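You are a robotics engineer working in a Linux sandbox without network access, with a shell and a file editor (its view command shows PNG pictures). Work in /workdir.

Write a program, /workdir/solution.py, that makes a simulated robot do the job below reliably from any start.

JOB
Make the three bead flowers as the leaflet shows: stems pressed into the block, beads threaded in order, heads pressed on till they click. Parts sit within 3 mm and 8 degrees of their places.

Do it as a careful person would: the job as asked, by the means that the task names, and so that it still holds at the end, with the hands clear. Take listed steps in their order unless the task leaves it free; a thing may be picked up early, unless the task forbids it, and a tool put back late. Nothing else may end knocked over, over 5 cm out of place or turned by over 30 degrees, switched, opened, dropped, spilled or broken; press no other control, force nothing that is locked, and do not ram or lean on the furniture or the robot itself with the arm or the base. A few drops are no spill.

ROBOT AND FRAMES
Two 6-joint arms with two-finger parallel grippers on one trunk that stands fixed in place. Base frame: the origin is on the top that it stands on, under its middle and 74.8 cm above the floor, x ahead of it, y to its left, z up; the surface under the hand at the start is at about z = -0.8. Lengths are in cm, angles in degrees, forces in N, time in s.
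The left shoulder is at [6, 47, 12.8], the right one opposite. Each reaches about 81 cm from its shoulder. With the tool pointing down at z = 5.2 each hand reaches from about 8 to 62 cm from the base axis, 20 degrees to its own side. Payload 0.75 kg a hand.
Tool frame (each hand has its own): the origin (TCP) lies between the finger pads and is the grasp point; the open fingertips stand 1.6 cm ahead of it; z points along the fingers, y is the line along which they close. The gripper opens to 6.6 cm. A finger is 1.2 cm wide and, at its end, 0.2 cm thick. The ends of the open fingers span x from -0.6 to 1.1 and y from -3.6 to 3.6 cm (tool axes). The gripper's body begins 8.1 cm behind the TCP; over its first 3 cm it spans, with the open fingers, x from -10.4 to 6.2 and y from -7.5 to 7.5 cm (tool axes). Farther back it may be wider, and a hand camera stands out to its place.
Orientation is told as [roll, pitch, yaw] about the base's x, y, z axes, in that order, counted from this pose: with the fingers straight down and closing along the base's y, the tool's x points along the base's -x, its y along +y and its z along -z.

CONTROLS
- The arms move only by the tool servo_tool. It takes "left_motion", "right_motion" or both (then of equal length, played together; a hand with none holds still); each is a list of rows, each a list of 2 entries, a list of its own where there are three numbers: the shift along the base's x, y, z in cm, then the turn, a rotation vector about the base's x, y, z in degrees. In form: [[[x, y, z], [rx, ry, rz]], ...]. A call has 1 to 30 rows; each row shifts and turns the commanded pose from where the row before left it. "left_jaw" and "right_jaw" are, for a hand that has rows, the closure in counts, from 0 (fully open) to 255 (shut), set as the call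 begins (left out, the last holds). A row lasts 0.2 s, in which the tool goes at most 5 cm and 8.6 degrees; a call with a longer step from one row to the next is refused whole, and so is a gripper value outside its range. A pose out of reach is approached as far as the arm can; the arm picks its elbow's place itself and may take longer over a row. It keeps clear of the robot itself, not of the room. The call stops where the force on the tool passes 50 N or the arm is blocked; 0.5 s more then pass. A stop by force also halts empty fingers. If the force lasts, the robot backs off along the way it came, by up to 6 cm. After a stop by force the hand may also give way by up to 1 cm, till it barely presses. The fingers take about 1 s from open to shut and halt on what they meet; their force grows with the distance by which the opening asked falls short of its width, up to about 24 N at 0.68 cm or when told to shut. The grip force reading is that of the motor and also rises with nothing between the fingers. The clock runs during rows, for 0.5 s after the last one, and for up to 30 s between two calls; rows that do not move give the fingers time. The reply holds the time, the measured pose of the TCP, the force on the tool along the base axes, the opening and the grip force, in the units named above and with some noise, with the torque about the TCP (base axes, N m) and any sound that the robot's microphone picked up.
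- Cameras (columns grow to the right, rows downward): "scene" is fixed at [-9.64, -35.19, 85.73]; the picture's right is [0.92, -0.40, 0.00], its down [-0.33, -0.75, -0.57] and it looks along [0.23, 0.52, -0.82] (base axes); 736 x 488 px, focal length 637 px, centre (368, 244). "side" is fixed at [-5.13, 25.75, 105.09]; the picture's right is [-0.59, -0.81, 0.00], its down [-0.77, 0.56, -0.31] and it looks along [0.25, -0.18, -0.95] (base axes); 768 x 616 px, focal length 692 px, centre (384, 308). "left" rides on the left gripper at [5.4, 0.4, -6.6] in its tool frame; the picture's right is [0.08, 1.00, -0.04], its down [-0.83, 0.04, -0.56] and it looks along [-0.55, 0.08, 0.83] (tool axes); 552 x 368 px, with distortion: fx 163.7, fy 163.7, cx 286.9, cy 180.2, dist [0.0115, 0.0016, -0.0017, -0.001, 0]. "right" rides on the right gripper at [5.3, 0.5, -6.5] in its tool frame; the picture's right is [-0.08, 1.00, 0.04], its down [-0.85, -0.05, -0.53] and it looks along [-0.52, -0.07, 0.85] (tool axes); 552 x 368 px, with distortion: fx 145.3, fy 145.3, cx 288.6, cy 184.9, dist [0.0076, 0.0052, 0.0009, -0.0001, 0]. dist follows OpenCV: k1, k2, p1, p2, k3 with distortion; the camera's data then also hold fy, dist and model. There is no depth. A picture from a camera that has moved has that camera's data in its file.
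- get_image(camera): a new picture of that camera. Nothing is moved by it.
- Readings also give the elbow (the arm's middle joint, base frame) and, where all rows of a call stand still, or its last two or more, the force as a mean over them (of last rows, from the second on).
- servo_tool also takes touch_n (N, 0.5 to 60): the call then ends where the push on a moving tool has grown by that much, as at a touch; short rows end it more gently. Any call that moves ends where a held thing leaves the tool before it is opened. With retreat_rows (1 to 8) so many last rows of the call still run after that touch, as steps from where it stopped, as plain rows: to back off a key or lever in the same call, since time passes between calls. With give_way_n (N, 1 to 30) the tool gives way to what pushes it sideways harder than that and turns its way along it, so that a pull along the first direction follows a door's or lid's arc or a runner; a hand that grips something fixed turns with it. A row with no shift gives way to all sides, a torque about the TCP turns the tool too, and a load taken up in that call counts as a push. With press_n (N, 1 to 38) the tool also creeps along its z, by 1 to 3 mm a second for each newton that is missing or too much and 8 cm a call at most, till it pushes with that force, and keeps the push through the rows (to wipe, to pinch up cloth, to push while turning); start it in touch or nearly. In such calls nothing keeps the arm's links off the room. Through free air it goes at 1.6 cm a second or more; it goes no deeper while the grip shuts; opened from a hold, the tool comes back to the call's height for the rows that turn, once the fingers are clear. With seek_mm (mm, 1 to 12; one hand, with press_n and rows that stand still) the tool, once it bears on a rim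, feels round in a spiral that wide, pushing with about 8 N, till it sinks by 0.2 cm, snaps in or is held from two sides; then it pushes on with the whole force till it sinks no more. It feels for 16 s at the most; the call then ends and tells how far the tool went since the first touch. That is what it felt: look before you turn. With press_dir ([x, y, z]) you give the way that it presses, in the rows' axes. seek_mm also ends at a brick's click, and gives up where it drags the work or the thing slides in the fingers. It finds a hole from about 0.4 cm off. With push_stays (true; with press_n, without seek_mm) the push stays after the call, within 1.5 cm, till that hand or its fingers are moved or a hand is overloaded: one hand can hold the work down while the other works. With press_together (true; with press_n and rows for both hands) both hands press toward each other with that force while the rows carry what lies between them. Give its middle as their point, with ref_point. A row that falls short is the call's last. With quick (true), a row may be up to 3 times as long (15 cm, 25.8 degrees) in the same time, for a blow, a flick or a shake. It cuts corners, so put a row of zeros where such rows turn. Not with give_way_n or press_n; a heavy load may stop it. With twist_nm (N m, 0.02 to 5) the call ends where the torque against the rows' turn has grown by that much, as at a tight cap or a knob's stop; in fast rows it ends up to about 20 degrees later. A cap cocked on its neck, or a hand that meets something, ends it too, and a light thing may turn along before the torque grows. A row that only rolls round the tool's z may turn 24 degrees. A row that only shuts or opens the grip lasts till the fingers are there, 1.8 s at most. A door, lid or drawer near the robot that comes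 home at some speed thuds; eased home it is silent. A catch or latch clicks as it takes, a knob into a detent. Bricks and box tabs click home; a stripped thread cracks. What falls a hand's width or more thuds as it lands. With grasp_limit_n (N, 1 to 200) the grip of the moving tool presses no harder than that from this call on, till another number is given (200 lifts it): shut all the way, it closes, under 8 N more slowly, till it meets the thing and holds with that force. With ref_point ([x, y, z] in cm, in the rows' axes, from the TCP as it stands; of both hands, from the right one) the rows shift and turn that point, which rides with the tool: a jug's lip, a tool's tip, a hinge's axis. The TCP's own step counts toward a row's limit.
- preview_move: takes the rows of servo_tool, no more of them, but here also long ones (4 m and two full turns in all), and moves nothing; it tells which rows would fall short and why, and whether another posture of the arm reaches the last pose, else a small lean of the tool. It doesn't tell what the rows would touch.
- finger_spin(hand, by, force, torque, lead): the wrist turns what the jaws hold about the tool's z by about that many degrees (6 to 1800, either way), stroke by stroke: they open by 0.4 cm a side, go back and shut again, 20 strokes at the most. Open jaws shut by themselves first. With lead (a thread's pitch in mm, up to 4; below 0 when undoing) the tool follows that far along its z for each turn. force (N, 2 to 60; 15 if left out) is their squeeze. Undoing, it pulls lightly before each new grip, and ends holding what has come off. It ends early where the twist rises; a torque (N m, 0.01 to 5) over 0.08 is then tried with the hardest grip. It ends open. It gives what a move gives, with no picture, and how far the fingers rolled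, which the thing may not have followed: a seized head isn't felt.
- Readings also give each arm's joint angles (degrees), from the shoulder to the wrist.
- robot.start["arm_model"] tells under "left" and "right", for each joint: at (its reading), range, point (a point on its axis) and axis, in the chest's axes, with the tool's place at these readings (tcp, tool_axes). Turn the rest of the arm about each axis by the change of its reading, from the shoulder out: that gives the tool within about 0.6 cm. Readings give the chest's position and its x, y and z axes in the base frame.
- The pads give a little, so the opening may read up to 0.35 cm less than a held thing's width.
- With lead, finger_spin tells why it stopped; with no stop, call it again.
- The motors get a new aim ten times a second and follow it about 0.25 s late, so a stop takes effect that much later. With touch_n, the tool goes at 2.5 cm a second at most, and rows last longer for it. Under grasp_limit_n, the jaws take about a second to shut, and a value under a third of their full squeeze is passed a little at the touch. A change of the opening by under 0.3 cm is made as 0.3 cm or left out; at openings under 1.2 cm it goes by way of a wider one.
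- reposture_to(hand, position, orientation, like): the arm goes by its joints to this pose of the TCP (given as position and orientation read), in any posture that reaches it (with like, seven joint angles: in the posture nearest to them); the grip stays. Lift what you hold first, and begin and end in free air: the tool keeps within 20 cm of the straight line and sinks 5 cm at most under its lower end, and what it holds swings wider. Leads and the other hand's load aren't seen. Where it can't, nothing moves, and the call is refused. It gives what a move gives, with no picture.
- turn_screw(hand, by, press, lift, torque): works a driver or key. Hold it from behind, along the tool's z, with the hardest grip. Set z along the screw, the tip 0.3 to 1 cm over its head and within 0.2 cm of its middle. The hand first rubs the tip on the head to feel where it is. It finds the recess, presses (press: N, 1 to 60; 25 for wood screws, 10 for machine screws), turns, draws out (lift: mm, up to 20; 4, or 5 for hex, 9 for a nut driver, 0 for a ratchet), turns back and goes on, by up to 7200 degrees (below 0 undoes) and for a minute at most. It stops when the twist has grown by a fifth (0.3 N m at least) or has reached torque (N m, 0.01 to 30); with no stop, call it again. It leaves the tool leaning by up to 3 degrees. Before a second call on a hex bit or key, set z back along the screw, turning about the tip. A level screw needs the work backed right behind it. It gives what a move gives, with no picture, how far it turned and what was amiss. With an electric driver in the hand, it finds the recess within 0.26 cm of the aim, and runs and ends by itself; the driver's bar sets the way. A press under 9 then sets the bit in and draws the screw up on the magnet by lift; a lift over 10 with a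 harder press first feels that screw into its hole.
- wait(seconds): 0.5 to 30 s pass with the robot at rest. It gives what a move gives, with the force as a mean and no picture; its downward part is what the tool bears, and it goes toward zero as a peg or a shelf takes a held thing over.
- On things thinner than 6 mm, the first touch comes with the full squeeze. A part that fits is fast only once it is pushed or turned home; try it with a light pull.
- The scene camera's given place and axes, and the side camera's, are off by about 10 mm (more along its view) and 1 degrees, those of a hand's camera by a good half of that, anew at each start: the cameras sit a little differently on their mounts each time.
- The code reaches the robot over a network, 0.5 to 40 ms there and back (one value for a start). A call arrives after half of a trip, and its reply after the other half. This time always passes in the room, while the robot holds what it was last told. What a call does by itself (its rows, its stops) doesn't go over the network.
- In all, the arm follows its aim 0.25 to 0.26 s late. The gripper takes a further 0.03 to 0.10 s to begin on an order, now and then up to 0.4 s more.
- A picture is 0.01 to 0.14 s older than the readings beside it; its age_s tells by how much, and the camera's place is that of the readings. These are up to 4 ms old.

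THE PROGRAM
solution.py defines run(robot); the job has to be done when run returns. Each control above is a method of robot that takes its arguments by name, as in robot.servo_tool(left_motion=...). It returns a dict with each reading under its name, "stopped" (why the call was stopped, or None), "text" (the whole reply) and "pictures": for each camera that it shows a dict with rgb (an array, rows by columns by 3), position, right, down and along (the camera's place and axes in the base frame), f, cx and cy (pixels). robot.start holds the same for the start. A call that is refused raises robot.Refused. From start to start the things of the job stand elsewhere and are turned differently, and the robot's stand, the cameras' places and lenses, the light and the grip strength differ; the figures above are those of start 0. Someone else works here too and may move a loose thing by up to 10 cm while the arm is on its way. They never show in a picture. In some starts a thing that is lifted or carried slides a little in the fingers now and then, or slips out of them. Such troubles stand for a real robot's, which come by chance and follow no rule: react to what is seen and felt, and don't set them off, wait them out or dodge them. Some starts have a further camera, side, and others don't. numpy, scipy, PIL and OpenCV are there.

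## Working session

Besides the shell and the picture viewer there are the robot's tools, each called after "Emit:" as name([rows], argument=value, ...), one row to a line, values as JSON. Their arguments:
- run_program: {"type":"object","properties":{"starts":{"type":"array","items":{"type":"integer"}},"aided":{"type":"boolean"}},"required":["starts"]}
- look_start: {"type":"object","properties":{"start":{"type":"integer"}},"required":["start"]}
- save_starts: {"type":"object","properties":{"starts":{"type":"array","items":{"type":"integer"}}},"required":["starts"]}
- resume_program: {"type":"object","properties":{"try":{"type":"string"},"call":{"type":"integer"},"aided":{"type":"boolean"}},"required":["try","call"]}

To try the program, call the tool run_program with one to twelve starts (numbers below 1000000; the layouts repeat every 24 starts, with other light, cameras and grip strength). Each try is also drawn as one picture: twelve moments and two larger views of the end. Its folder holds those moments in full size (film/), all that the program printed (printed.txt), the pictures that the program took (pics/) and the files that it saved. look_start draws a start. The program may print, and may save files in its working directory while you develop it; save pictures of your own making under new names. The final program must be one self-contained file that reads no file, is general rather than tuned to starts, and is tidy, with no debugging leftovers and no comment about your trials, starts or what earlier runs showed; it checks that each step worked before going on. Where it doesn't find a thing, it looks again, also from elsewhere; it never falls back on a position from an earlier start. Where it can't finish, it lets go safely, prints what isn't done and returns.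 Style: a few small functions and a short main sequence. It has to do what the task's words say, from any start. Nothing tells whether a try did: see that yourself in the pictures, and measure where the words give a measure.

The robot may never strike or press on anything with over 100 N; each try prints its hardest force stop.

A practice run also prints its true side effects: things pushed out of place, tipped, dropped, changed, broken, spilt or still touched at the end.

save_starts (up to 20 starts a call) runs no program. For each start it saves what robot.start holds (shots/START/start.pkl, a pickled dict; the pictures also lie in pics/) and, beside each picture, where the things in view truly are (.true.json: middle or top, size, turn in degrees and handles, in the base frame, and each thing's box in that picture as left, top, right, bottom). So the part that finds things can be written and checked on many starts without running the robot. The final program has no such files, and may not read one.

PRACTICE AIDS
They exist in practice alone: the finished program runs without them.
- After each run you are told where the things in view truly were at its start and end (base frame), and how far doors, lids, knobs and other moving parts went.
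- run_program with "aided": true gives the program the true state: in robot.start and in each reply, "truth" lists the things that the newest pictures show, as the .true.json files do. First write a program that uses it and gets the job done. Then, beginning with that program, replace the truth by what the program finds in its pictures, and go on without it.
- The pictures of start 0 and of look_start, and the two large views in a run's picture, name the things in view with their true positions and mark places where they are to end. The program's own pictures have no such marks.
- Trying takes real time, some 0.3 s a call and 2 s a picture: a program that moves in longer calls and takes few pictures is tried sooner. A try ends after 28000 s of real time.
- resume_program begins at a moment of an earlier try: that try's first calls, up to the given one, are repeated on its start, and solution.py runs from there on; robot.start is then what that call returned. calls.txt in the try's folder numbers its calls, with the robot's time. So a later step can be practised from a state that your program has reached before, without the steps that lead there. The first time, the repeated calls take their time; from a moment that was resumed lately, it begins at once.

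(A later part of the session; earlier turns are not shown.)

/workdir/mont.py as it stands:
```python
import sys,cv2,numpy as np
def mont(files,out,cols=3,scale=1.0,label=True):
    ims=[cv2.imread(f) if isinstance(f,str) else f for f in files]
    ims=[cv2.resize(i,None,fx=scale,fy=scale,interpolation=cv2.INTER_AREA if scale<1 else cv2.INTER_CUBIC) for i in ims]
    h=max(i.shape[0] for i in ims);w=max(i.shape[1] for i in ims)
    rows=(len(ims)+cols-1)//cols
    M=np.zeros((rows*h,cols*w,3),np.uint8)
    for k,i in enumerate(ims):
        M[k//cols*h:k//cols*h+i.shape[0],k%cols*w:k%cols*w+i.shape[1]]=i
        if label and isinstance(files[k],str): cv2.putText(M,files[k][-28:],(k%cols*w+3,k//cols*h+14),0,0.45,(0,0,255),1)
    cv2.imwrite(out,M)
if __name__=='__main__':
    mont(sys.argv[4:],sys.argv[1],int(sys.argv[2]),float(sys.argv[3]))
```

```bash
cd /workdir; ls runs/003_start0 runs/003_start0/pics | head -40; cut -c1-200 runs/003_start0/printed.txt | sed -n '2,4p;20,108p' | cut -c1-170; grep -n "preview\|rows" runs/003_start0/printed.txt | cut -c1-700; head -5 runs/003_start0/calls.txt
```

```text
runs/003_start0:
calls.txt
film
film.png
pics
printed.txt
solution.py

runs/003_start0/pics:
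000_left.json
000_left.png
000_right.json
000_right.png
000_scene.json
000_scene.png
000_side.json
000_side.png
080_left.json
080_left.png
082_left.json
082_left.png
084_left.json
084_left.png
087_left.json
087_left.png
089_left.json
089_left.png
091_left.json
091_left.png
zero 0.54 0.8 [37.19, 18.99, 21.04] [0.9, 1.1, -0.3] [-1.4, 1.3, -0.4] 6.6 0.0 [41.9, 12.7, 0.0, 76.8, 0.0, 91.9, 41.6] None []
time: 0.8
left_position: [37.19, 18.99, 21.04]
right_joint angles: [51.9, 15.8, 0.0, 72.4, 0.2, 92.8, 51.4]
right_elbow: [14.59, -36.1, 40.0]
left joints allow a turn about the tool's z of: [210.0, -130.0]
chest position: [0.01, -0.0, 12.8]
chest axes: [[1.0, 0.0, 0.0], [0.0, 1.0, 0.0], [0.0, 0.0, 1.0]]
dict_keys(['stopped', 'text', 'time', 'left_position', 'left_orientation', 'left_ft_force', 'left_mean force', 'left_wrist_torque', 'left_finger_gap', 'left_grasp_force',
zero 0.49 1.5 [37.19, 18.99, 21.04] [0.9, 1.1, -0.3] [-0.5, 0.7, -1.9] 6.6 0.2 [41.9, 12.7, 0.0, 76.8, 0.0, 91.9, 41.6] None []
x-2 0.43 2.2 [35.6, 18.71, 20.75] [1.1, 1.2, -0.4] [4.1, -4.8, 1.4] 6.6 0.0 [43.7, 10.9, 0.0, 79.9, 0.0, 90.9, 43.2] None []
x-2 0.43 2.9 [33.55, 18.8, 20.77] [1.1, 1.1, -0.4] [3.7, -3.9, 1.8] 6.6 0.1 [45.6, 7.9, 0.0, 84.0, 0.1, 89.8, 45.2] None []
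x-2 0.57 3.6 [31.48, 18.8, 20.91] [1.1, 1.0, -0.4] [3.8, -4.3, 1.8] 6.6 0.1 [47.9, 5.0, 0.0, 87.4, 0.1, 89.1, 47.4] None []
zero 0.80 4.7 [31.46, 18.85, 20.85] [1.1, 1.0, -0.3] [4.1, -5.1, 1.4] 6.6 0.0 [47.9, 4.9, 0.0, 87.7, 0.1, 88.9, 47.4] None []
zero 0.70 5.8 [31.46, 18.85, 20.85] [1.1, 1.0, -0.3] [5.2, -3.9, 2.2] 6.6 0.0 [47.9, 4.9, 0.0, 87.7, 0.1, 88.9, 47.4] None []
ax0 1 0.67 6.5 [31.46, 18.85, 20.85] [1.1, 1.0, -0.3] [2.8, -2.1, 0.4] 6.6 0.1 [47.9, 4.9, 0.0, 87.7, 0.1, 88.9, 47.4] None []
ax0 1 0.39 7.2 [31.46, 18.85, 20.85] [1.1, 1.0, -0.3] [3.2, -3.2, 0.9] 6.6 0.0 [47.9, 4.9, 0.0, 87.7, 0.1, 88.9, 47.4] None []
ax0 1 0.50 7.9 [31.46, 18.85, 20.86] [1.1, 1.0, -0.3] [0.6, -1.8, 0.0] 6.6 0.0 [47.9, 4.9, 0.0, 87.7, 0.1, 88.9, 47.5] None []
ax0 1 0.54 8.6 [31.46, 18.85, 20.86] [1.1, 1.0, -0.3] [-1.6, -0.1, -1.9] 6.6 0.1 [47.9, 4.9, 0.0, 87.7, 0.1, 88.9, 47.5] None []
ax0 1 0.55 9.3 [31.46, 18.85, 20.86] [1.1, 1.0, -0.3] [-0.6, 0.1, -0.9] 6.6 0.1 [47.9, 4.9, 0.0, 87.7, 0.1, 88.9, 47.5] None []
ax0 1 0.47 10.0 [31.45, 18.86, 20.86] [1.1, 1.1, -0.3] [-2.5, 1.5, -2.8] 6.6 0.0 [47.9, 4.9, 0.0, 87.7, 0.1, 89.0, 47.5] None []
ax0 1 0.49 10.7 [31.5, 18.92, 20.87] [1.1, 1.1, -0.3] [-3.1, 2.4, -1.6] 6.6 0.0 [47.7, 4.9, 0.0, 87.6, 0.1, 89.0, 47.4] None []
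ax0 1 0.41 11.4 [31.56, 19.0, 20.94] [1.1, 1.1, -0.3] [-2.9, 2.2, -2.2] 6.6 0.0 [47.6, 4.9, 0.0, 87.5, 0.1, 89.1, 47.2] None []
ax0 1 0.65 12.1 [31.72, 19.03, 21.08] [1.0, 1.0, -0.3] [-3.8, 1.7, -2.3] 6.6 0.0 [47.4, 4.9, 0.0, 87.3, 0.1, 89.2, 47.0] None []
ax0 1 0.53 12.8 [31.85, 19.09, 21.18] [0.9, 0.9, -0.3] [-3.1, 2.7, -2.3] 6.6 0.0 [47.2, 4.9, 0.0, 87.1, 0.1, 89.3, 46.8] None []
ax0 -1 0.52 13.5 [31.87, 19.08, 21.22] [0.9, 0.9, -0.3] [-4.4, 3.5, -2.4] 6.6 0.1 [47.2, 4.9, 0.0, 87.0, 0.1, 89.4, 46.8] None []
ax0 -1 0.51 14.2 [31.87, 19.08, 21.22] [0.9, 0.9, -0.3] [-2.6, 1.8, -1.6] 6.6 0.0 [47.2, 4.9, 0.0, 87.0, 0.1, 89.4, 46.8] None []
ax0 -1 0.49 14.9 [31.87, 19.07, 21.22] [0.9, 0.9, -0.3] [-0.1, 0.7, -0.7] 6.6 0.0 [47.2, 4.9, 0.0, 87.0, 0.1, 89.4, 46.8] None []
ax0 -1 0.45 15.6 [31.88, 19.07, 21.22] [0.9, 0.8, -0.3] [0.6, 0.1, 0.2] 6.6 0.1 [47.2, 4.9, 0.0, 87.0, 0.1, 89.3, 46.8] None []
ax0 -1 0.39 16.3 [31.88, 19.06, 21.22] [0.8, 0.8, -0.3] [1.1, -1.4, 0.9] 6.6 0.0 [47.2, 4.9, 0.0, 87.0, 0.1, 89.3, 46.8] None []
ax0 -1 0.40 17.0 [31.84, 19.0, 21.18] [0.7, 0.7, -0.3] [2.7, -1.7, 1.7] 6.6 0.0 [47.3, 4.9, 0.0, 87.1, 0.1, 89.1, 46.9] None []
ax0 -1 0.74 17.7 [31.81, 19.0, 21.14] [0.8, 0.8, -0.3] [2.7, -3.3, 1.7] 6.6 0.1 [47.3, 4.9, 0.0, 87.1, 0.1, 89.1, 47.0] None []
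ax0 -1 0.53 18.4 [31.73, 18.99, 21.04] [0.9, 0.9, -0.3] [4.0, -3.9, 1.5] 6.6 0.1 [47.4, 4.9, 0.0, 87.3, 0.1, 89.1, 47.1] None []
ax0 -1 0.53 19.1 [31.66, 18.97, 21.0] [1.0, 0.9, -0.3] [4.2, -4.6, 0.6] 6.6 0.1 [47.5, 4.9, 0.0, 87.4, 0.1, 89.1, 47.2] None []
ax0 -1 0.49 19.8 [31.64, 18.96, 21.0] [1.0, 1.0, -0.3] [3.9, -2.8, 2.1] 6.6 0.0 [47.5, 4.9, 0.0, 87.4, 0.1, 89.1, 47.2] None []
ax1 1 0.45 20.5 [31.55, 19.04, 20.93] [1.1, 1.0, -0.3] [4.6, -3.4, 0.6] 6.6 0.0 [47.6, 4.8, 0.0, 87.7, 0.1, 89.0, 47.2] None []
ax1 1 0.42 21.2 [31.47, 19.14, 20.96] [1.1, 1.0, -0.3] [4.4, -3.7, 2.2] 6.6 0.0 [47.6, 4.5, 0.0, 88.0, 0.1, 89.0, 47.2] None []
ax1 1 0.46 21.9 [31.46, 19.14, 20.95] [1.0, 1.0, -0.3] [4.2, -3.5, 1.4] 6.6 0.1 [47.6, 4.5, 0.0, 88.1, 0.1, 88.9, 47.2] None []
ax1 1 0.59 22.6 [31.42, 19.18, 20.96] [1.0, 1.0, -0.3] [4.7, -3.9, 1.4] 6.6 0.1 [47.6, 4.4, 0.0, 88.2, 0.1, 88.9, 47.2] None []
ax1 1 0.80 23.3 [31.34, 19.27, 20.94] [1.1, 1.0, -0.3] [3.6, -4.6, 2.1] 6.6 0.1 [47.6, 4.1, 0.0, 88.5, 0.1, 88.9, 47.2] None []
ax1 1 0.49 24.0 [31.2, 19.41, 20.89] [1.1, 1.0, -0.3] [2.9, -4.5, 1.5] 6.6 0.1 [47.6, 3.8, 0.0, 89.0, 0.1, 88.7, 47.2] None []
ax1 1 0.47 24.8 [31.19, 19.44, 20.94] [1.0, 1.0, -0.3] [4.2, -4.4, 1.9] 6.6 0.2 [47.6, 3.7, 0.0, 89.1, 0.1, 88.7, 47.2] None []
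ax1 1 0.45 25.4 [31.1, 19.51, 20.94] [1.1, 1.0, -0.3] [3.9, -3.8, 1.9] 6.6 0.0 [47.6, 3.5, 0.0, 89.4, 0.1, 88.6, 47.2] None []
ax1 1 0.46 26.1 [31.1, 19.51, 20.94] [1.1, 1.0, -0.3] [3.8, -4.9, 2.3] 6.6 0.1 [47.6, 3.5, 0.0, 89.4, 0.1, 88.6, 47.2] None []
ax1 1 0.55 26.9 [31.16, 19.66, 20.91] [1.0, 1.0, -0.3] [3.6, -5.0, 1.9] 6.6 0.1 [47.4, 3.4, 0.0, 89.5, 0.1, 88.6, 47.0] None []
ax1 -1 0.56 27.6 [31.16, 19.66, 20.91] [1.0, 1.0, -0.3] [3.2, -4.3, 1.7] 6.6 0.1 [47.4, 3.4, 0.0, 89.5, 0.1, 88.6, 47.0] None []
ax1 -1 0.51 28.3 [31.15, 19.68, 20.91] [1.1, 1.0, -0.3] [-0.7, -0.1, -1.2] 6.6 0.1 [47.4, 3.4, 0.0, 89.5, 0.1, 88.6, 47.0] None []
ax1 -1 0.74 29.0 [31.15, 19.68, 20.91] [1.1, 1.1, -0.3] [-0.1, -0.2, -0.3] 6.6 0.1 [47.4, 3.4, 0.0, 89.5, 0.1, 88.6, 47.0] None []
ax1 -1 0.44 29.7 [31.14, 19.69, 20.91] [1.1, 1.1, -0.3] [-1.8, 2.0, -2.7] 6.6 0.0 [47.4, 3.4, 0.0, 89.5, 0.1, 88.7, 47.0] None []
ax1 -1 0.41 30.4 [31.15, 19.7, 21.05] [1.1, 1.1, -0.3] [-1.2, 2.3, -2.8] 6.6 0.0 [47.4, 3.4, 0.0, 89.3, 0.1, 88.9, 47.0] None []
ax1 -1 0.56 31.1 [31.15, 19.7, 21.06] [1.1, 1.1, -0.3] [-1.6, 2.4, -1.8] 6.6 0.0 [47.4, 3.4, 0.0, 89.3, 0.1, 88.9, 47.0] None []
ax1 -1 0.58 31.8 [31.19, 19.63, 21.14] [1.0, 0.9, -0.3] [-3.0, 4.3, -2.7] 6.6 0.1 [47.4, 3.4, 0.0, 89.1, 0.1, 88.9, 47.0] None []
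ax1 -1 0.52 32.5 [31.24, 19.55, 21.2] [0.9, 0.8, -0.3] [-2.7, 4.3, -2.1] 6.6 0.1 [47.4, 3.4, 0.0, 88.9, 0.1, 88.9, 47.0] None []
ax1 -1 0.50 33.2 [31.11, 19.41, 21.17] [0.9, 0.9, -0.3] [-2.7, 3.8, -1.9] 6.6 0.0 [47.7, 3.5, 0.0, 88.9, 0.1, 88.9, 47.3] None []
ax1 -1 0.47 33.9 [31.15, 19.36, 21.1] [0.9, 0.9, -0.3] [-3.6, 4.2, -3.1] 6.6 0.1 [47.7, 3.7, 0.0, 88.7, 0.1, 88.9, 47.4] None []
ax2 1 0.67 34.6 [31.15, 19.36, 21.1] [0.9, 0.9, -0.3] [-3.5, 3.4, -2.0] 6.6 0.2 [47.7, 3.7, 0.0, 88.7, 0.1, 88.9, 47.4] None []
ax2 1 0.52 35.3 [31.12, 19.29, 21.24] [0.9, 0.9, -0.3] [-2.5, 4.6, -2.4] 6.6 0.1 [47.8, 3.7, 0.0, 88.5, 0.1, 89.1, 47.4] None []
ax2 1 0.53 36.0 [31.16, 19.25, 21.47] [0.9, 0.8, -0.3] [-3.5, 4.7, -2.7] 6.6 0.0 [47.8, 3.7, 0.0, 88.0, 0.1, 89.5, 47.5] None []
ax2 1 0.52 36.7 [31.15, 19.27, 21.49] [0.9, 0.9, -0.3] [-2.6, 4.1, -3.3] 6.6 0.1 [47.8, 3.7, 0.0, 88.0, 0.1, 89.6, 47.5] None []
ax2 1 0.50 37.4 [31.14, 19.28, 21.5] [0.9, 0.9, -0.3] [-2.5, 3.3, -3.1] 6.6 0.0 [47.8, 3.7, 0.0, 88.0, 0.1, 89.6, 47.5] None []
ax2 1 0.52 38.1 [31.13, 19.28, 21.67] [1.0, 0.9, -0.3] [-2.9, 4.4, -3.4] 6.6 0.1 [47.8, 3.7, 0.0, 87.6, 0.1, 90.0, 47.5] None []
ax2 1 0.41 38.8 [31.16, 19.24, 21.82] [0.9, 0.8, -0.3] [-2.8, 3.7, -3.3] 6.6 0.0 [47.8, 3.7, 0.0, 87.3, 0.1, 90.2, 47.5] None []
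ax2 1 0.43 39.5 [31.14, 19.25, 21.82] [0.9, 0.9, -0.3] [-3.9, 3.3, -2.4] 6.6 0.0 [47.8, 3.7, 0.0, 87.3, 0.1, 90.3, 47.5] None []
ax2 1 0.82 40.2 [31.17, 19.21, 22.0] [0.9, 0.8, -0.3] [-2.3, 3.5, -3.0] 6.6 0.1 [47.8, 3.8, 0.0, 87.0, 0.1, 90.5, 47.5] None []
ax2 1 0.54 40.9 [31.21, 19.22, 22.15] [0.8, 0.8, -0.3] [-3.4, 4.2, -2.7] 6.6 0.0 [47.8, 3.8, 0.0, 86.6, 0.1, 90.8, 47.5] None []
ax2 -1 0.49 41.6 [31.21, 19.22, 22.15] [0.8, 0.8, -0.3] [-1.5, 2.8, -1.8] 6.6 0.0 [47.8, 3.8, 0.0, 86.6, 0.1, 90.8, 47.5] None []
ax2 -1 0.49 42.3 [31.25, 19.13, 22.14] [0.6, 0.6, -0.3] [0.3, 1.3, 0.6] 6.6 0.0 [47.8, 3.8, 0.0, 86.6, 0.1, 90.5, 47.5] None []
ax2 -1 0.44 43.0 [31.3, 19.08, 22.14] [0.5, 0.5, -0.3] [0.7, 0.7, 1.3] 6.6 0.1 [47.8, 3.8, 0.0, 86.6, 0.1, 90.3, 47.5] None []
ax2 -1 0.40 43.7 [31.34, 19.04, 22.12] [0.4, 0.5, -0.3] [0.0, 0.5, 1.3] 6.6 0.0 [47.8, 3.9, 0.0, 86.6, 0.1, 90.2, 47.5] None []
ax2 -1 0.45 44.4 [31.36, 19.01, 22.12] [0.4, 0.4, -0.3] [0.8, 0.2, 2.1] 6.6 0.1 [47.8, 3.9, 0.0, 86.6, 0.1, 90.1, 47.5] None []
ax2 -1 0.50 45.1 [31.36, 19.01, 22.12] [0.4, 0.4, -0.3] [0.1, -1.0, 2.6] 6.6 0.1 [47.8, 3.9, 0.0, 86.6, 0.1, 90.1, 47.5] None []
ax2 -1 0.77 45.8 [31.36, 19.03, 22.03] [0.4, 0.4, -0.3] [1.6, -0.5, 2.9] 6.6 0.0 [47.8, 3.9, 0.0, 86.8, 0.1, 89.9, 47.5] None []
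ax2 -1 0.49 46.5 [31.34, 19.05, 21.71] [0.5, 0.5, -0.3] [1.4, 0.6, 2.0] 6.6 0.2 [47.8, 3.9, 0.0, 87.4, 0.1, 89.4, 47.5] None []
ax2 -1 0.49 47.2 [31.28, 18.98, 21.56] [0.4, 0.4, -0.3] [2.0, -1.5, 2.0] 6.6 0.0 [47.9, 3.9, 0.0, 87.7, 0.1, 89.1, 47.6] None []
ax2 -1 0.43 47.9 [31.29, 18.97, 21.55] [0.4, 0.4, -0.3] [1.2, -1.1, 1.8] 6.6 0.0 [47.9, 3.9, 0.0, 87.7, 0.1, 89.0, 47.6] None []
down 1.04 49.4 [31.23, 19.02, 11.61] [0.3, 0.3, -0.3] [1.3, -0.2, 1.5] 6.6 0.1 [47.9, 7.1, 0.0, 102.8, 0.1, 70.5, 47.6] None []
zero 0.81 50.5 [31.23, 19.02, 11.56] [0.3, 0.3, -0.3] [0.7, -1.1, 2.0] 6.6 0.2 [47.9, 7.2, 0.0, 102.9, 0.1, 70.4, 47.6] None []
jaw0 0.98 51.6 [31.23, 19.02, 11.56] [0.3, 0.3, -0.3] [0.2, -0.3, 2.3] 6.6 0.0 [47.9, 7.2, 0.0, 102.9, 0.1, 70.4, 47.6] None []
img 0.48051023483276367 dict_keys(['stopped', 'text', 'taken', 'truth', 'pictures']) None
jaw64 0.71 53.0 [31.24, 19.04, 11.56] [0.4, 0.2, -0.2] [1.4, 0.2, 1.5] 4.91 0.1 [48.0, 7.2, 0.0, 102.9, -0.1, 70.4, 47.7] None []
img 0.5775806903839111 dict_keys(['stopped', 'text', 'taken', 'truth', 'pictures']) None
jaw128 0.91 54.3 [31.2, 19.01, 11.5] [0.3, 0.3, -0.2] [1.9, -0.9, 1.2] 3.3 0.1 [48.0, 7.2, 0.0, 103.0, 0.0, 70.3, 47.7] None []
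img 0.5627541542053223 dict_keys(['stopped', 'text', 'taken', 'truth', 'pictures']) None
jaw192 0.74 55.6 [31.22, 19.08, 11.42] [0.5, 0.3, -0.2] [-0.9, 0.9, 0.8] 1.61 0.1 [48.0, 7.3, 0.0, 103.0, -0.1, 70.3, 47.8] None []
img 0.5907077789306641 dict_keys(['stopped', 'text', 'taken', 'truth', 'pictures']) None
jaw230 0.94 56.9 [31.19, 19.05, 11.42] [0.4, 0.3, -0.1] [0.9, -1.1, 1.2] 0.59 0.0 [48.0, 7.3, 0.0, 103.0, 0.0, 70.3, 47.8] None []
img 0.5666491985321045 dict_keys(['stopped', 'text', 'taken', 'truth', 'pictures']) None
jaw255 0.74 58.0 [31.17, 19.01, 11.42] [0.4, 0.4, -0.1] [-0.1, -0.2, 1.5] 0.0 19.0 [48.0, 7.3, 0.0, 103.0, 0.1, 70.3, 47.8] None []
img 0.48925042152404785 dict_keys(['stopped', 'text', 'taken', 'truth', 'pictures']) None
taken
0.11692047119140625 {'stopped': None, 'text': 'left hand would fall short: row 1 (row 1: the arm would meet the other arm; short by 17.9 cm and 0.0 degrees; no clear post
time: 59.5
1 0.8 s servo_tool
2 1.5 s servo_tool
3 2.2 s servo_tool
4 2.9 s servo_tool
5 3.6 s servo_tool
```

```bash
cd /workdir; grep "would fall" runs/003_start0/printed.txt | cut -c1-520; python3 mont.py tmp/a.png 3 1.0 runs/003_start0/pics/0{80,82,84,87,89,91}_left.png; cat runs/003_start0/pics/091_left.json
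```

```text
0.11692047119140625 {'stopped': None, 'text': 'left hand would fall short: row 1 (row 1: the arm would meet the other arm; short by 17.9 cm and 0.0 degrees; no clear posture reaches the last pose from here)', 'left hand would fall short': 'row 1 (row 1: the arm would meet the other arm; short by 17.9 cm and 0.0 degrees; no clear posture reaches the last pose from here)', 'truth': [{'name': 'flower block', 'centre': [32.2, 12.3, 0.8], 'size': [22.2, 8.1, 3.2], 'yaw': -107.0, 'tilt': 0, 'foot_top_z': [-0.8, 2.5]}, {'
{"position": [25.74, 19.36, 18.07], "right": [-0.0758, 0.9959, 0.0498], "down": [0.8341, 0.036, 0.5504], "along": [0.5463, 0.0833, -0.8334], "f": 163.7, "cx": 286.9, "cy": 180.2, "fy": 163.7, "dist": [0.0115, 0.0016, -0.0017, -0.001, 0], "model": "radial", "age_s": 0.031}
```

View /workdir/tmp/a.png

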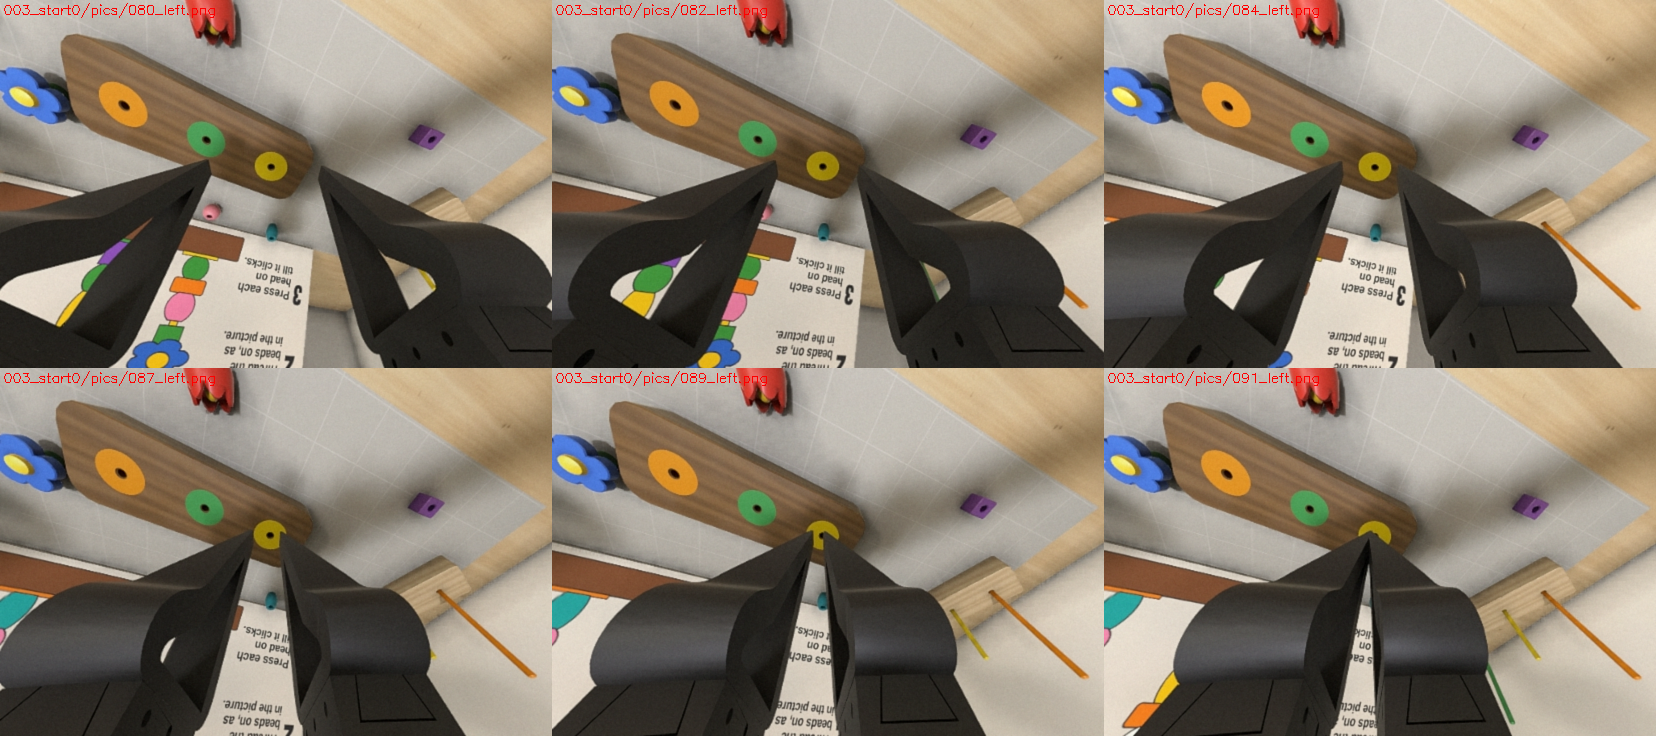

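```bash
cd /workdir; cat > util.py <<'E'
import json,pickle,glob,cv2,numpy as np
from mont import mont
def load(i): return pickle.load(open(f'shots/{i}/start.pkl','rb'))
def truth(i): return json.load(open(f'shots/{i}/pics/000_scene.true.json'))['things']
def proj(p,X):
    d=np.asarray(X,float)-p['position']; z=d@p['along']
    return np.stack([p['cx']+p['f']*(d@p['right'])/z,p['cy']+p['f']*(d@p['down'])/z],-1)
def top(p,z,res=0.2,x=(-15,80),y=(-35,85)):
    xs=np.arange(x[1],x[0],-res); ys=np.arange(y[1],y[0],-res)
    X=np.stack(list(np.meshgrid(xs,ys,indexing='ij'))+[np.full((len(xs),len(ys)),z)],-1)
    uv=proj(p,X).astype(np.float32)
    return cv2.remap(p['rgb'][...,::-1].copy(),uv[...,0],uv[...,1],cv2.INTER_LINEAR)
E
python3 - <<'E'
from util import *
ims=[]
for i in range(24):
    s=load(i);t=truth(i);z=t[0]['foot_top_z'][0]
    c=min(('scene','side'),key=lambda c:s['pictures'][c]['along'][2])
    im=top(s['pictures'][c],z,0.25)
    P=lambda x,y:(int((85-y)*4),int((80-x)*4))
    for sy in (47,-47): cv2.circle(im,P(6,sy),58*4,(255,0,0),1)
    for g in range(-20,90,20):
        cv2.line(im,P(g,-35),P(g,85),(0,0,0),1);cv2.line(im,P(-15,g),P(80,g),(0,0,0),1)
    for o in t: cv2.circle(im,P(*o['centre'][:2]),7,(0,0,255),1)
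    cv2.putText(im,str(i),(5,25),0,0.8,(0,0,255),2)
    ims.append(im)
    d=[np.hypot(o['centre'][0]-6,o['centre'][1]-47) for o in t]
    print(i,z,t[0]['size'][0],t[0]['centre'],t[0]['yaw'],'blockdist %.0f'%d[0],'min %.0f'%min(d),'far',[o['centre'][:2] for o,k in zip(t,d) if k>58],[o['tilt'] for o in t if o['tilt']>2])
mont(ims[:12],'tmp/a.png',4);mont(ims[12:],'tmp/b.png',4)
E
```

```text
0 -0.8 22.2 [32.2, 12.3, 0.8] -107.0 blockdist 43 min 16 far [[16.1, -12.4], [34.4, -19.0]] []
1 -0.5 21.8 [35.5, 9.1, 1.1] -101.0 blockdist 48 min 19 far [[27.0, -9.6], [33.5, -16.0], [27.9, -15.9], [41.9, -2.2]] []
2 -0.4 22.8 [29.8, 7.4, 1.2] 86.0 blockdist 46 min 22 far [[30.6, -21.9], [30.4, -11.5], [12.8, -14.5]] []
3 -0.8 23.5 [36.2, 21.4, 0.9] 168.0 blockdist 40 min 18 far [[46.2, -1.4], [37.3, -7.8]] []
4 -0.3 21.7 [24.2, 11.1, 1.2] 1.0 blockdist 40 min 20 far [[30.8, -7.2], [26.9, -9.4], [44.0, -12.4], [34.1, -13.5]] []
5 -0.5 22.8 [27.0, 21.3, 1.1] -88.0 blockdist 33 min 16 far [[9.4, -12.4]] []
6 -0.4 23.3 [29.5, 16.5, 1.3] 162.0 blockdist 39 min 13 far [[31.3, -15.0], [35.9, -6.4], [42.7, -12.7], [34.2, -10.9]] []
7 -0.6 20.8 [33.6, 4.7, 0.9] -12.0 blockdist 51 min 24 far [[40.9, -4.4], [35.1, -11.8], [29.3, -17.0], [30.2, -7.9], [38.4, -19.6], [53.3, -22.3]] []
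8 -0.3 23.7 [27.0, 20.6, 1.4] 166.0 blockdist 34 min 27 far [[34.4, -11.7], [34.1, -7.1], [44.1, 1.7]] []
9 -0.8 23.8 [18.7, 21.6, 1.0] -106.0 blockdist 28 min 18 far [] []
10 -0.5 21.3 [32.9, 19.2, 1.1] -106.0 blockdist 39 min 19 far [[25.1, -12.9], [41.9, -12.0]] []
11 -0.6 22.6 [29.1, 20.8, 1.1] -83.0 blockdist 35 min 22 far [[24.9, -11.6], [53.3, -0.5], [15.8, -12.5]] []
12 -0.9 23.3 [29.4, 23.2, 0.8] -97.0 blockdist 33 min 20 far [[49.4, -7.1]] []
13 -0.9 21.6 [21.4, 24.1, 0.6] 174.0 blockdist 28 min 14 far [] []
14 -0.4 21.6 [32.9, 12.5, 1.1] -93.0 blockdist 44 min 13 far [[13.1, -13.0], [52.6, -17.4], [43.1, -13.9]] []
15 -0.8 22.4 [27.4, 7.5, 0.8] -114.0 blockdist 45 min 20 far [[34.6, -5.7], [19.8, -14.2], [41.6, -0.7]] []
16 -0.9 23.7 [32.7, 27.2, 0.8] -93.0 blockdist 33 min 19 far [] []
17 -0.5 22.9 [34.3, 22.7, 1.1] 89.0 blockdist 37 min 20 far [[31.3, -6.3], [43.2, 2.3]] []
18 -0.5 23.7 [27.7, 14.8, 1.2] -92.0 blockdist 39 min 23 far [[11.9, -11.2]] []
19 -0.9 23.8 [21.0, 21.2, 0.8] 177.0 blockdist 30 min 25 far [[36.0, -19.0], [67.3, 26.0], [45.7, 3.6]] []
20 -0.6 22.5 [37.1, 8.3, 1.1] -89.0 blockdist 50 min 14 far [[44.7, -12.0]] []
21 -0.7 22.5 [37.5, 19.9, 1.0] -88.0 blockdist 42 min 17 far [[37.9, -2.2]] []
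22 0.0 21.7 [28.3, 26.2, 1.6] -85.0 blockdist 30 min 14 far [] []
23 -0.2 21.8 [38.4, 15.2, 1.4] -99.0 blockdist 45 min 20 far [[28.7, -7.1], [46.6, -15.0], [42.5, -6.1]] []
```

View /workdir/tmp/a.png

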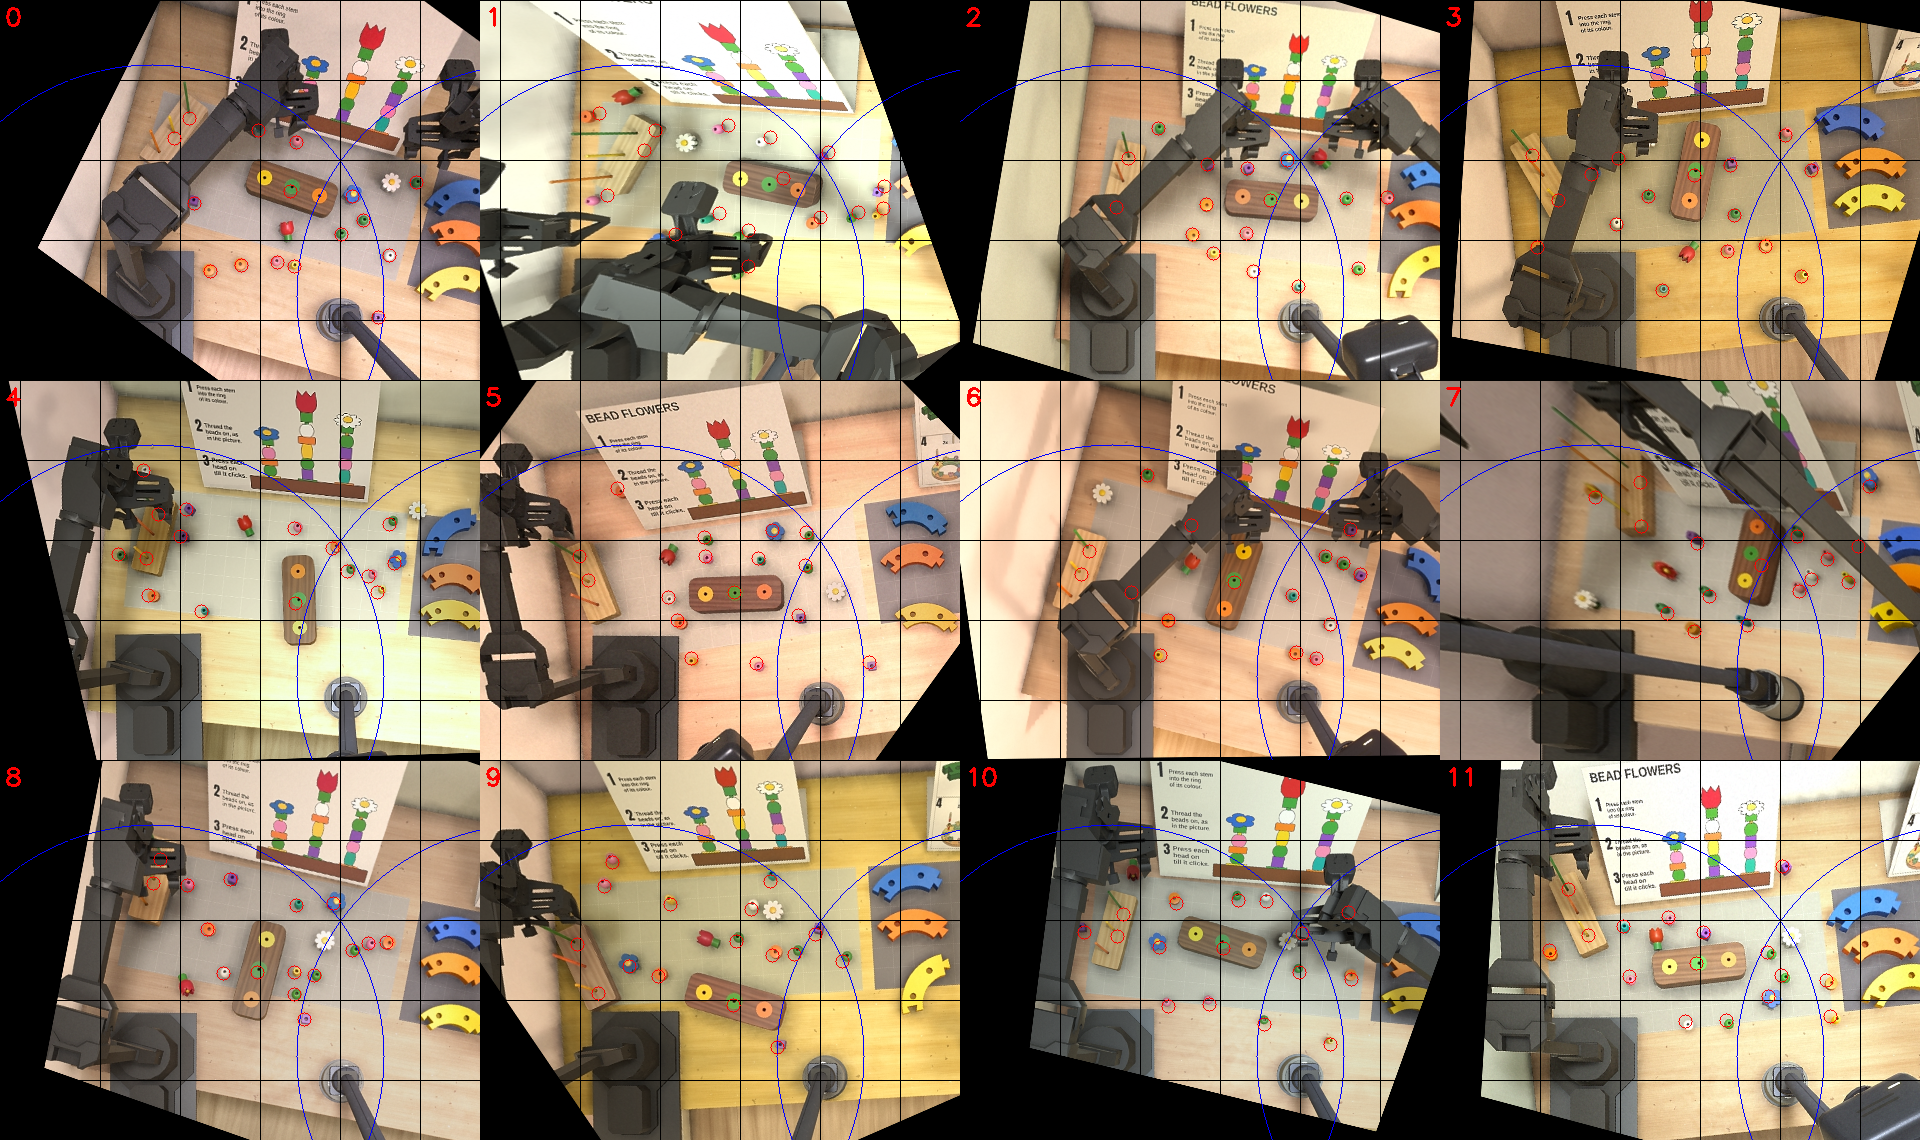

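View /workdir/tmp/b.png

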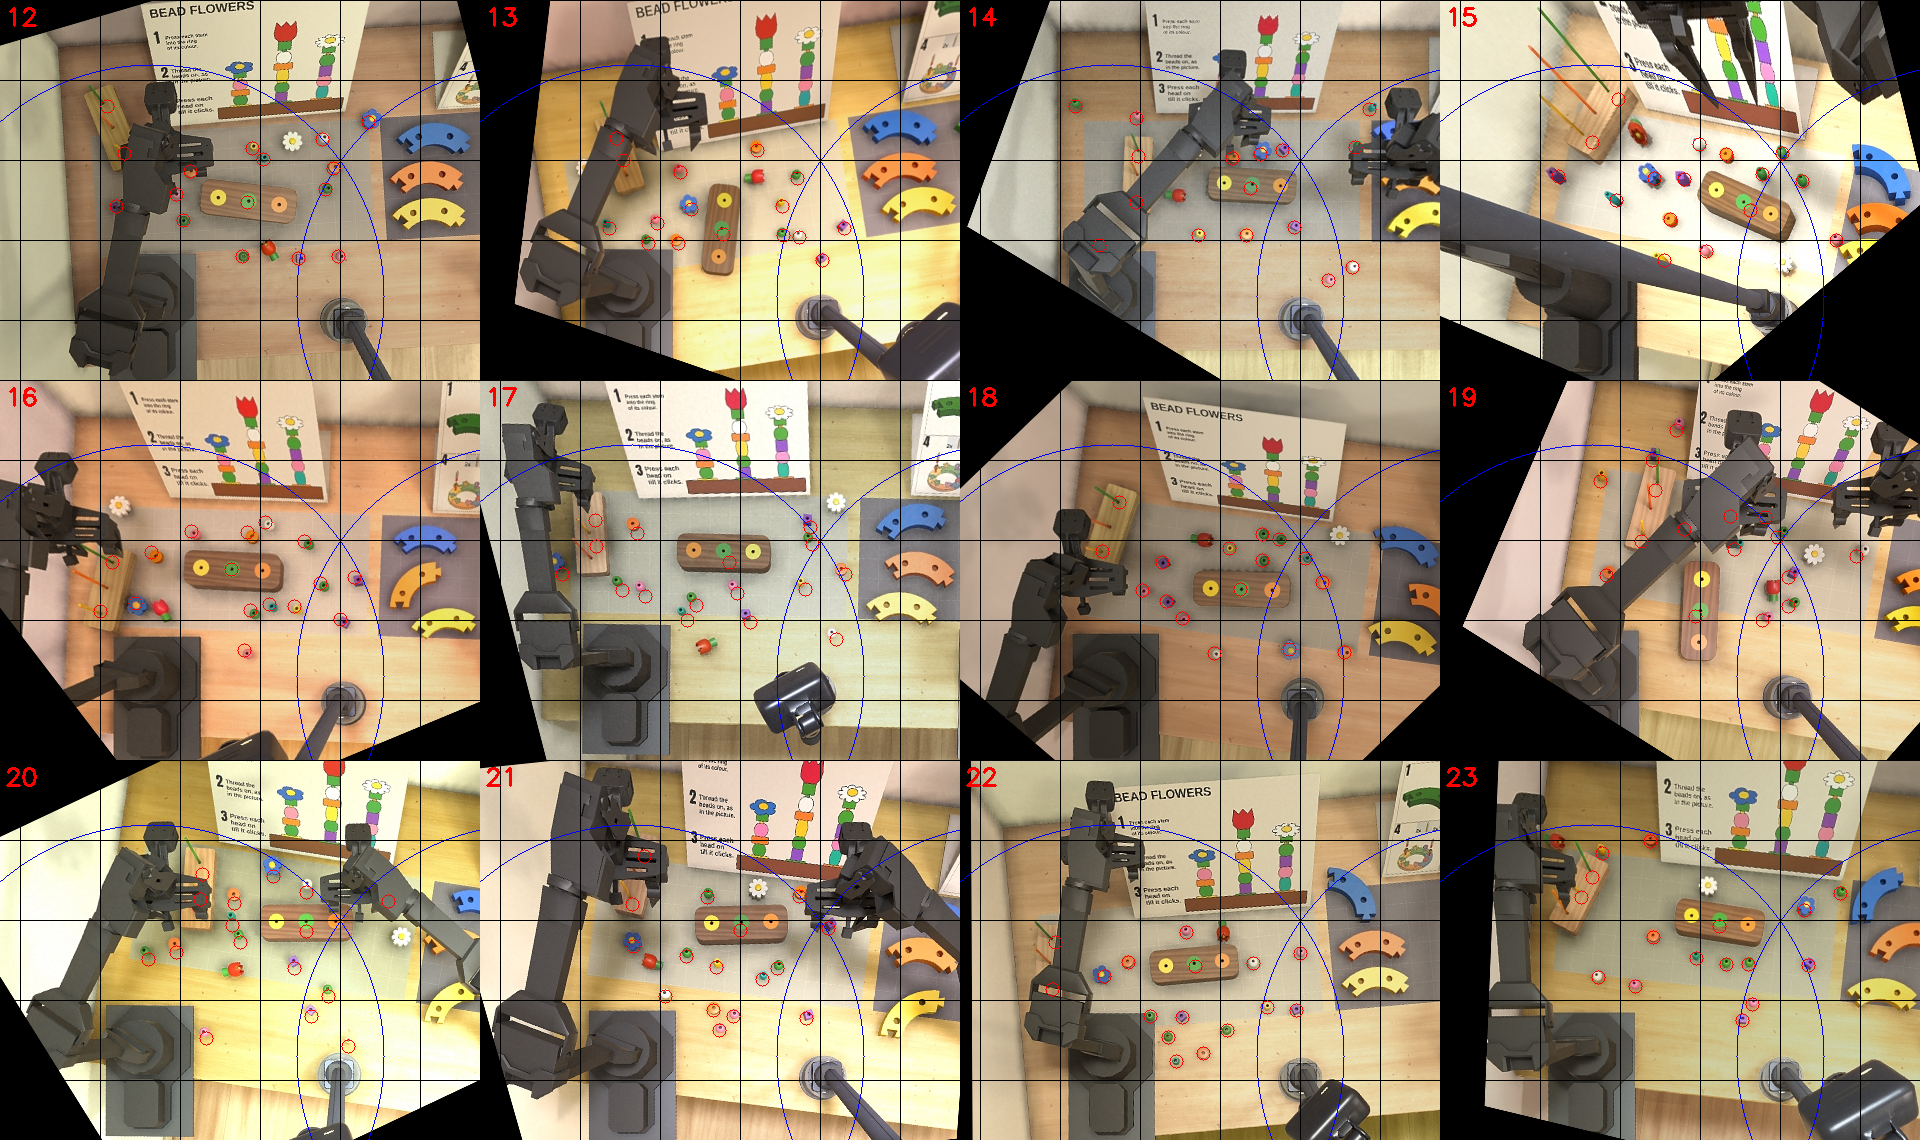

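```bash
cd /workdir; mkdir -p src exp
cat > exp/base.py <<'E'
import numpy as np, time, pickle
from scipy.spatial.transform import Rotation as Rot
def rot(axis,deg): return Rot.from_euler(axis,deg,degrees=True).as_matrix()
DOWN=np.diag([-1.,1,-1])
LOG=[]
class Arm:
    def __init__(s,robot,side):
        s.robot,s.side=robot,side; s.read(robot.start); s.cp,s.cR=s.p.copy(),s.R.copy()
    def read(s,r):
        s.r=r; s.p=np.array(r[s.side+'_position']); s.R=rot('xyz',r[s.side+'_orientation'])@DOWN
        s.q=np.array(r[s.side+'_joint angles']); s.F=np.array(r[s.side+'_ft_force']); s.gap=r[s.side+'_finger_gap']
    def rows(s,rows,jaw=None,**k):
        if jaw is not None: k[s.side+'_jaw']=int(np.clip(255*(1-jaw/6.6),0,255))
        r=s.robot.servo_tool(**{s.side+'_motion':[[list(map(float,a)),list(map(float,b))] for a,b in rows]},**k)
        for a,b in rows: s.cp=s.cp+a; s.cR=Rot.from_rotvec(b,degrees=True).as_matrix()@s.cR
        s.read(r); LOG.append(dict(kind='move',side=s.side,cp=s.cp,cR=s.cR,r=dict(r),k=k))
        if r['stopped']: print('STOP',r['stopped'])
        return r
    def go(s,p,R=None,step=3.5,hold=0,**k):
        R=s.cR if R is None else R
        d=np.array(p)-s.cp; w=Rot.from_matrix(R@s.cR.T).as_rotvec(degrees=True)
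        n=int(max(np.linalg.norm(d)/step,np.linalg.norm(w)/8))+1
        rows=[(d/n,w/n)]*n+[(np.zeros(3),np.zeros(3))]*hold
        for i in range(0,len(rows),30): r=s.rows(rows[i:i+30],**k)
        return r
    def pic(s,cam=None):
        cam=cam or s.side; r=s.robot.get_image(camera=cam)
        LOG.append(dict(kind='pic',side=s.side,cam=cam,cp=s.cp,cR=s.cR,r=dict(s.r),pic=dict(r['pictures'][cam]),truth=r.get('truth')))
        return r
def save(): pickle.dump(LOG,open('log.pkl','wb'))
E
cat exp/base.py - > solution.py <<'E'
def run(robot):
    L,Rr=Arm(robot,'left'),Arm(robot,'right')
    Rr.go([32,-42,24],DOWN)
    rng=np.random.default_rng(1)
    L.go([30,22,22],DOWN)
    for i in range(48):
        p=np.array([rng.uniform(20,38),rng.uniform(3,27),rng.uniform(8,20)])
        hd=np.degrees(np.arctan2(p[1]-47,p[0]-6))
        yaw=hd+110*np.sin(i*0.4)
        tilt=0 if i%3 else rng.uniform(-35,25)
        side=0 if i%4 else rng.uniform(-25,25)
        if tilt or side: p[2]=max(p[2],12); p[0]=min(p[0],32)
        R=rot('z',hd)@rot('y',tilt)@rot('x',side)@rot('z',yaw-hd)@DOWN
        L.go(p,R,hold=1); L.pic()
        if i%8==0: L.pic('scene'); L.pic('side')
    save()
E
```

```text
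(no output)
```

Emit:
run_program(starts=[2,12])

```text
start 2: the program ran to its end; ended at 92 s after 110 calls; force stops 0; side effects: none; picture: runs/004_start2/film.png
truly, at the start (base frame, cm): flower block middle [29.8, 7.4, 1.2], turned 86.0 degrees; round bead middle [48.0, 35.5, 0.7], turned 52.0 degrees; disc bead middle [28.9, 23.5, 0.2], turned -7.0 degrees; round bead middle [30.6, -21.9, 0.7], turned 121.0 degrees; cube bead middle [38.8, 23.1, 0.6], turned 108.0 degrees; round bead middle [30.4, -11.5, 0.7], turned -14.0 degrees; barrel bead middle [16.7, 21.7, 0.9], turned -62.0 degrees; disc bead middle [21.3, 26.8, 0.2], turned 8.0 degrees; round bead middle [12.1, 11.6, 0.7], turned -12.0 degrees; barrel bead middle [8.4, 0.5, 0.9], turned -136.0 degrees; round bead middle [21.7, 13.3, 0.7], turned 90.0 degrees; cube bead middle [37.9, 13.2, 0.6], turned -154.0 degrees; round bead middle [12.8, -14.5, 0.7], turned 177.0 degrees; short stem middle [28.1, 45.8, 4.9], turned 124.0 degrees; forget-me-not head middle [40.0, 3.2, 1.1], turned 86.0 degrees; long stem middle [40.5, 42.9, 7.3], turned -103.0 degrees
truly, at the end (base frame, cm): flower block middle [29.8, 7.4, 1.2], turned 86.0 degrees; round bead middle [48.0, 35.5, 0.7], turned 52.0 degrees; disc bead middle [28.9, 23.5, 0.2], turned -7.0 degrees; round bead middle [30.6, -21.9, 0.7], turned 121.0 degrees; cube bead middle [38.8, 23.1, 0.6], turned 108.0 degrees; round bead middle [30.4, -11.5, 0.7], turned -14.0 degrees; barrel bead middle [16.7, 21.7, 0.9], turned -62.0 degrees; disc bead middle [21.3, 26.8, 0.2], turned 8.0 degrees; round bead middle [12.1, 11.6, 0.7], turned -12.0 degrees; barrel bead middle [8.4, 0.5, 0.9], turned -136.0 degrees;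 round bead middle [21.7, 13.3, 0.7], turned 90.0 degrees; cube bead middle [37.9, 13.2, 0.6], turned -154.0 degrees; round bead middle [12.8, -14.5, 0.7], turned 177.0 degrees; short stem middle [28.1, 45.8, 4.9], turned 124.0 degrees; forget-me-not head middle [40.0, 3.2, 1.1], turned 86.0 degrees; long stem middle [40.5, 42.9, 7.3], turned -103.0 degrees

start 12: the program ran to its end; ended at 88 s after 110 calls; force stops 0; side effects: none; picture: runs/004_start12/film.png
truly, at the start (base frame, cm): flower block middle [29.4, 23.2, 0.8], turned -97.0 degrees; round bead middle [32.6, 3.7, 0.2], turned 27.0 degrees; disc bead middle [38.0, 1.7, -0.3], turned 87.0 degrees; round bead middle [15.8, 0.5, 0.2], turned 30.0 degrees; cube bead middle [15.4, 10.4, 0.2], turned 0.0 degrees; round bead middle [24.9, 39.1, 0.2], turned 148.0 degrees; barrel bead middle [42.8, 21.9, 0.5], turned 86.0 degrees; disc bead middle [37.2, 37.3, -0.3], turned -170.0 degrees; round bead middle [45.1, 4.5, 0.2], turned 119.0 degrees; barrel bead middle [40.1, 19.2, 0.5], turned 46.0 degrees; round bead middle [31.4, 40.8, 0.2], turned 109.0 degrees; cube bead middle [28.3, 56.0, 0.2], turned -60.0 degrees; round bead middle [15.9, 24.5, 0.2], turned -17.0 degrees; short stem middle [41.7, 53.8, 4.5], turned 163.0 degrees; forget-me-not head middle [49.4, -7.1, 0.6], turned -40.0 degrees; long stem middle [53.4, 58.2, 7.0], turned -69.0 degrees
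truly, at the end (base frame, cm): flower block middle [29.4, 23.2, 0.8], turned -97.0 degrees; round bead middle [32.6, 3.7, 0.2], turned 27.0 degrees; disc bead middle [38.0, 1.7, -0.3], turned 87.0 degrees; round bead middle [15.8, 0.5, 0.2], turned 30.0 degrees; cube bead middle [15.4, 10.4, 0.2], turned 0.0 degrees; round bead middle [24.9, 39.1, 0.2], turned 148.0 degrees; barrel bead middle [42.8, 21.9, 0.5], turned 86.0 degrees; disc bead middle [37.2, 37.3, -0.3], turned -170.0 degrees; round bead middle [45.1, 4.5, 0.2], turned 119.0 degrees; barrel bead middle [40.1, 19.2, 0.5], turned 46.0 degrees; round bead middle [31.4, 40.8, 0.2], turned 109.0 degrees; cube bead middle [28.3, 56.0, 0.2], turned -60.0 degrees; round bead middle [15.9, 24.5, 0.2], turned -17.0 degrees; short stem middle [41.7, 53.8, 4.5], turned 163.0 degrees; forget-me-not head middle [49.4, -7.1, 0.6], turned -40.0 degrees; long stem middle [53.4, 58.2, 7.0], turned -69.0 degrees
```

```bash
cd /workdir; ls runs runs/*start2/; df -h . | tail -1
```

```text
runs:
003_start0
004_start12
004_start2

runs/004_start2/:
calls.txt
film
film.png
log.pkl
pics
printed.txt
solution.py
/dev/vda        252G  1.7G   80G   2% /
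```

```bash
cd /workdir; python3 mont.py tmp/a.png 4 0.8 $(ls runs/004_start2/pics/*_left.png | sed -n '2,7p') $(ls runs/004_start12/pics/*_left.png | sed -n '8,13p'); python3 -c "import cv2,scipy,numpy;print(cv2.__version__,scipy.__version__,numpy.__version__)"; pip list 2>/dev/null | head -30; which gcc g++ cc
```

```text
4.12.0 1.16.1 2.3.5which: no gcc in (/usr/local/sbin:/usr/local/bin:/usr/sbin:/usr/bin:/sbin:/bin)
which: no g++ in (/usr/local/sbin:/usr/local/bin:/usr/sbin:/usr/bin:/sbin:/bin)
which: no cc in (/usr/local/sbin:/usr/local/bin:/usr/sbin:/usr/bin:/sbin:/bin)
```

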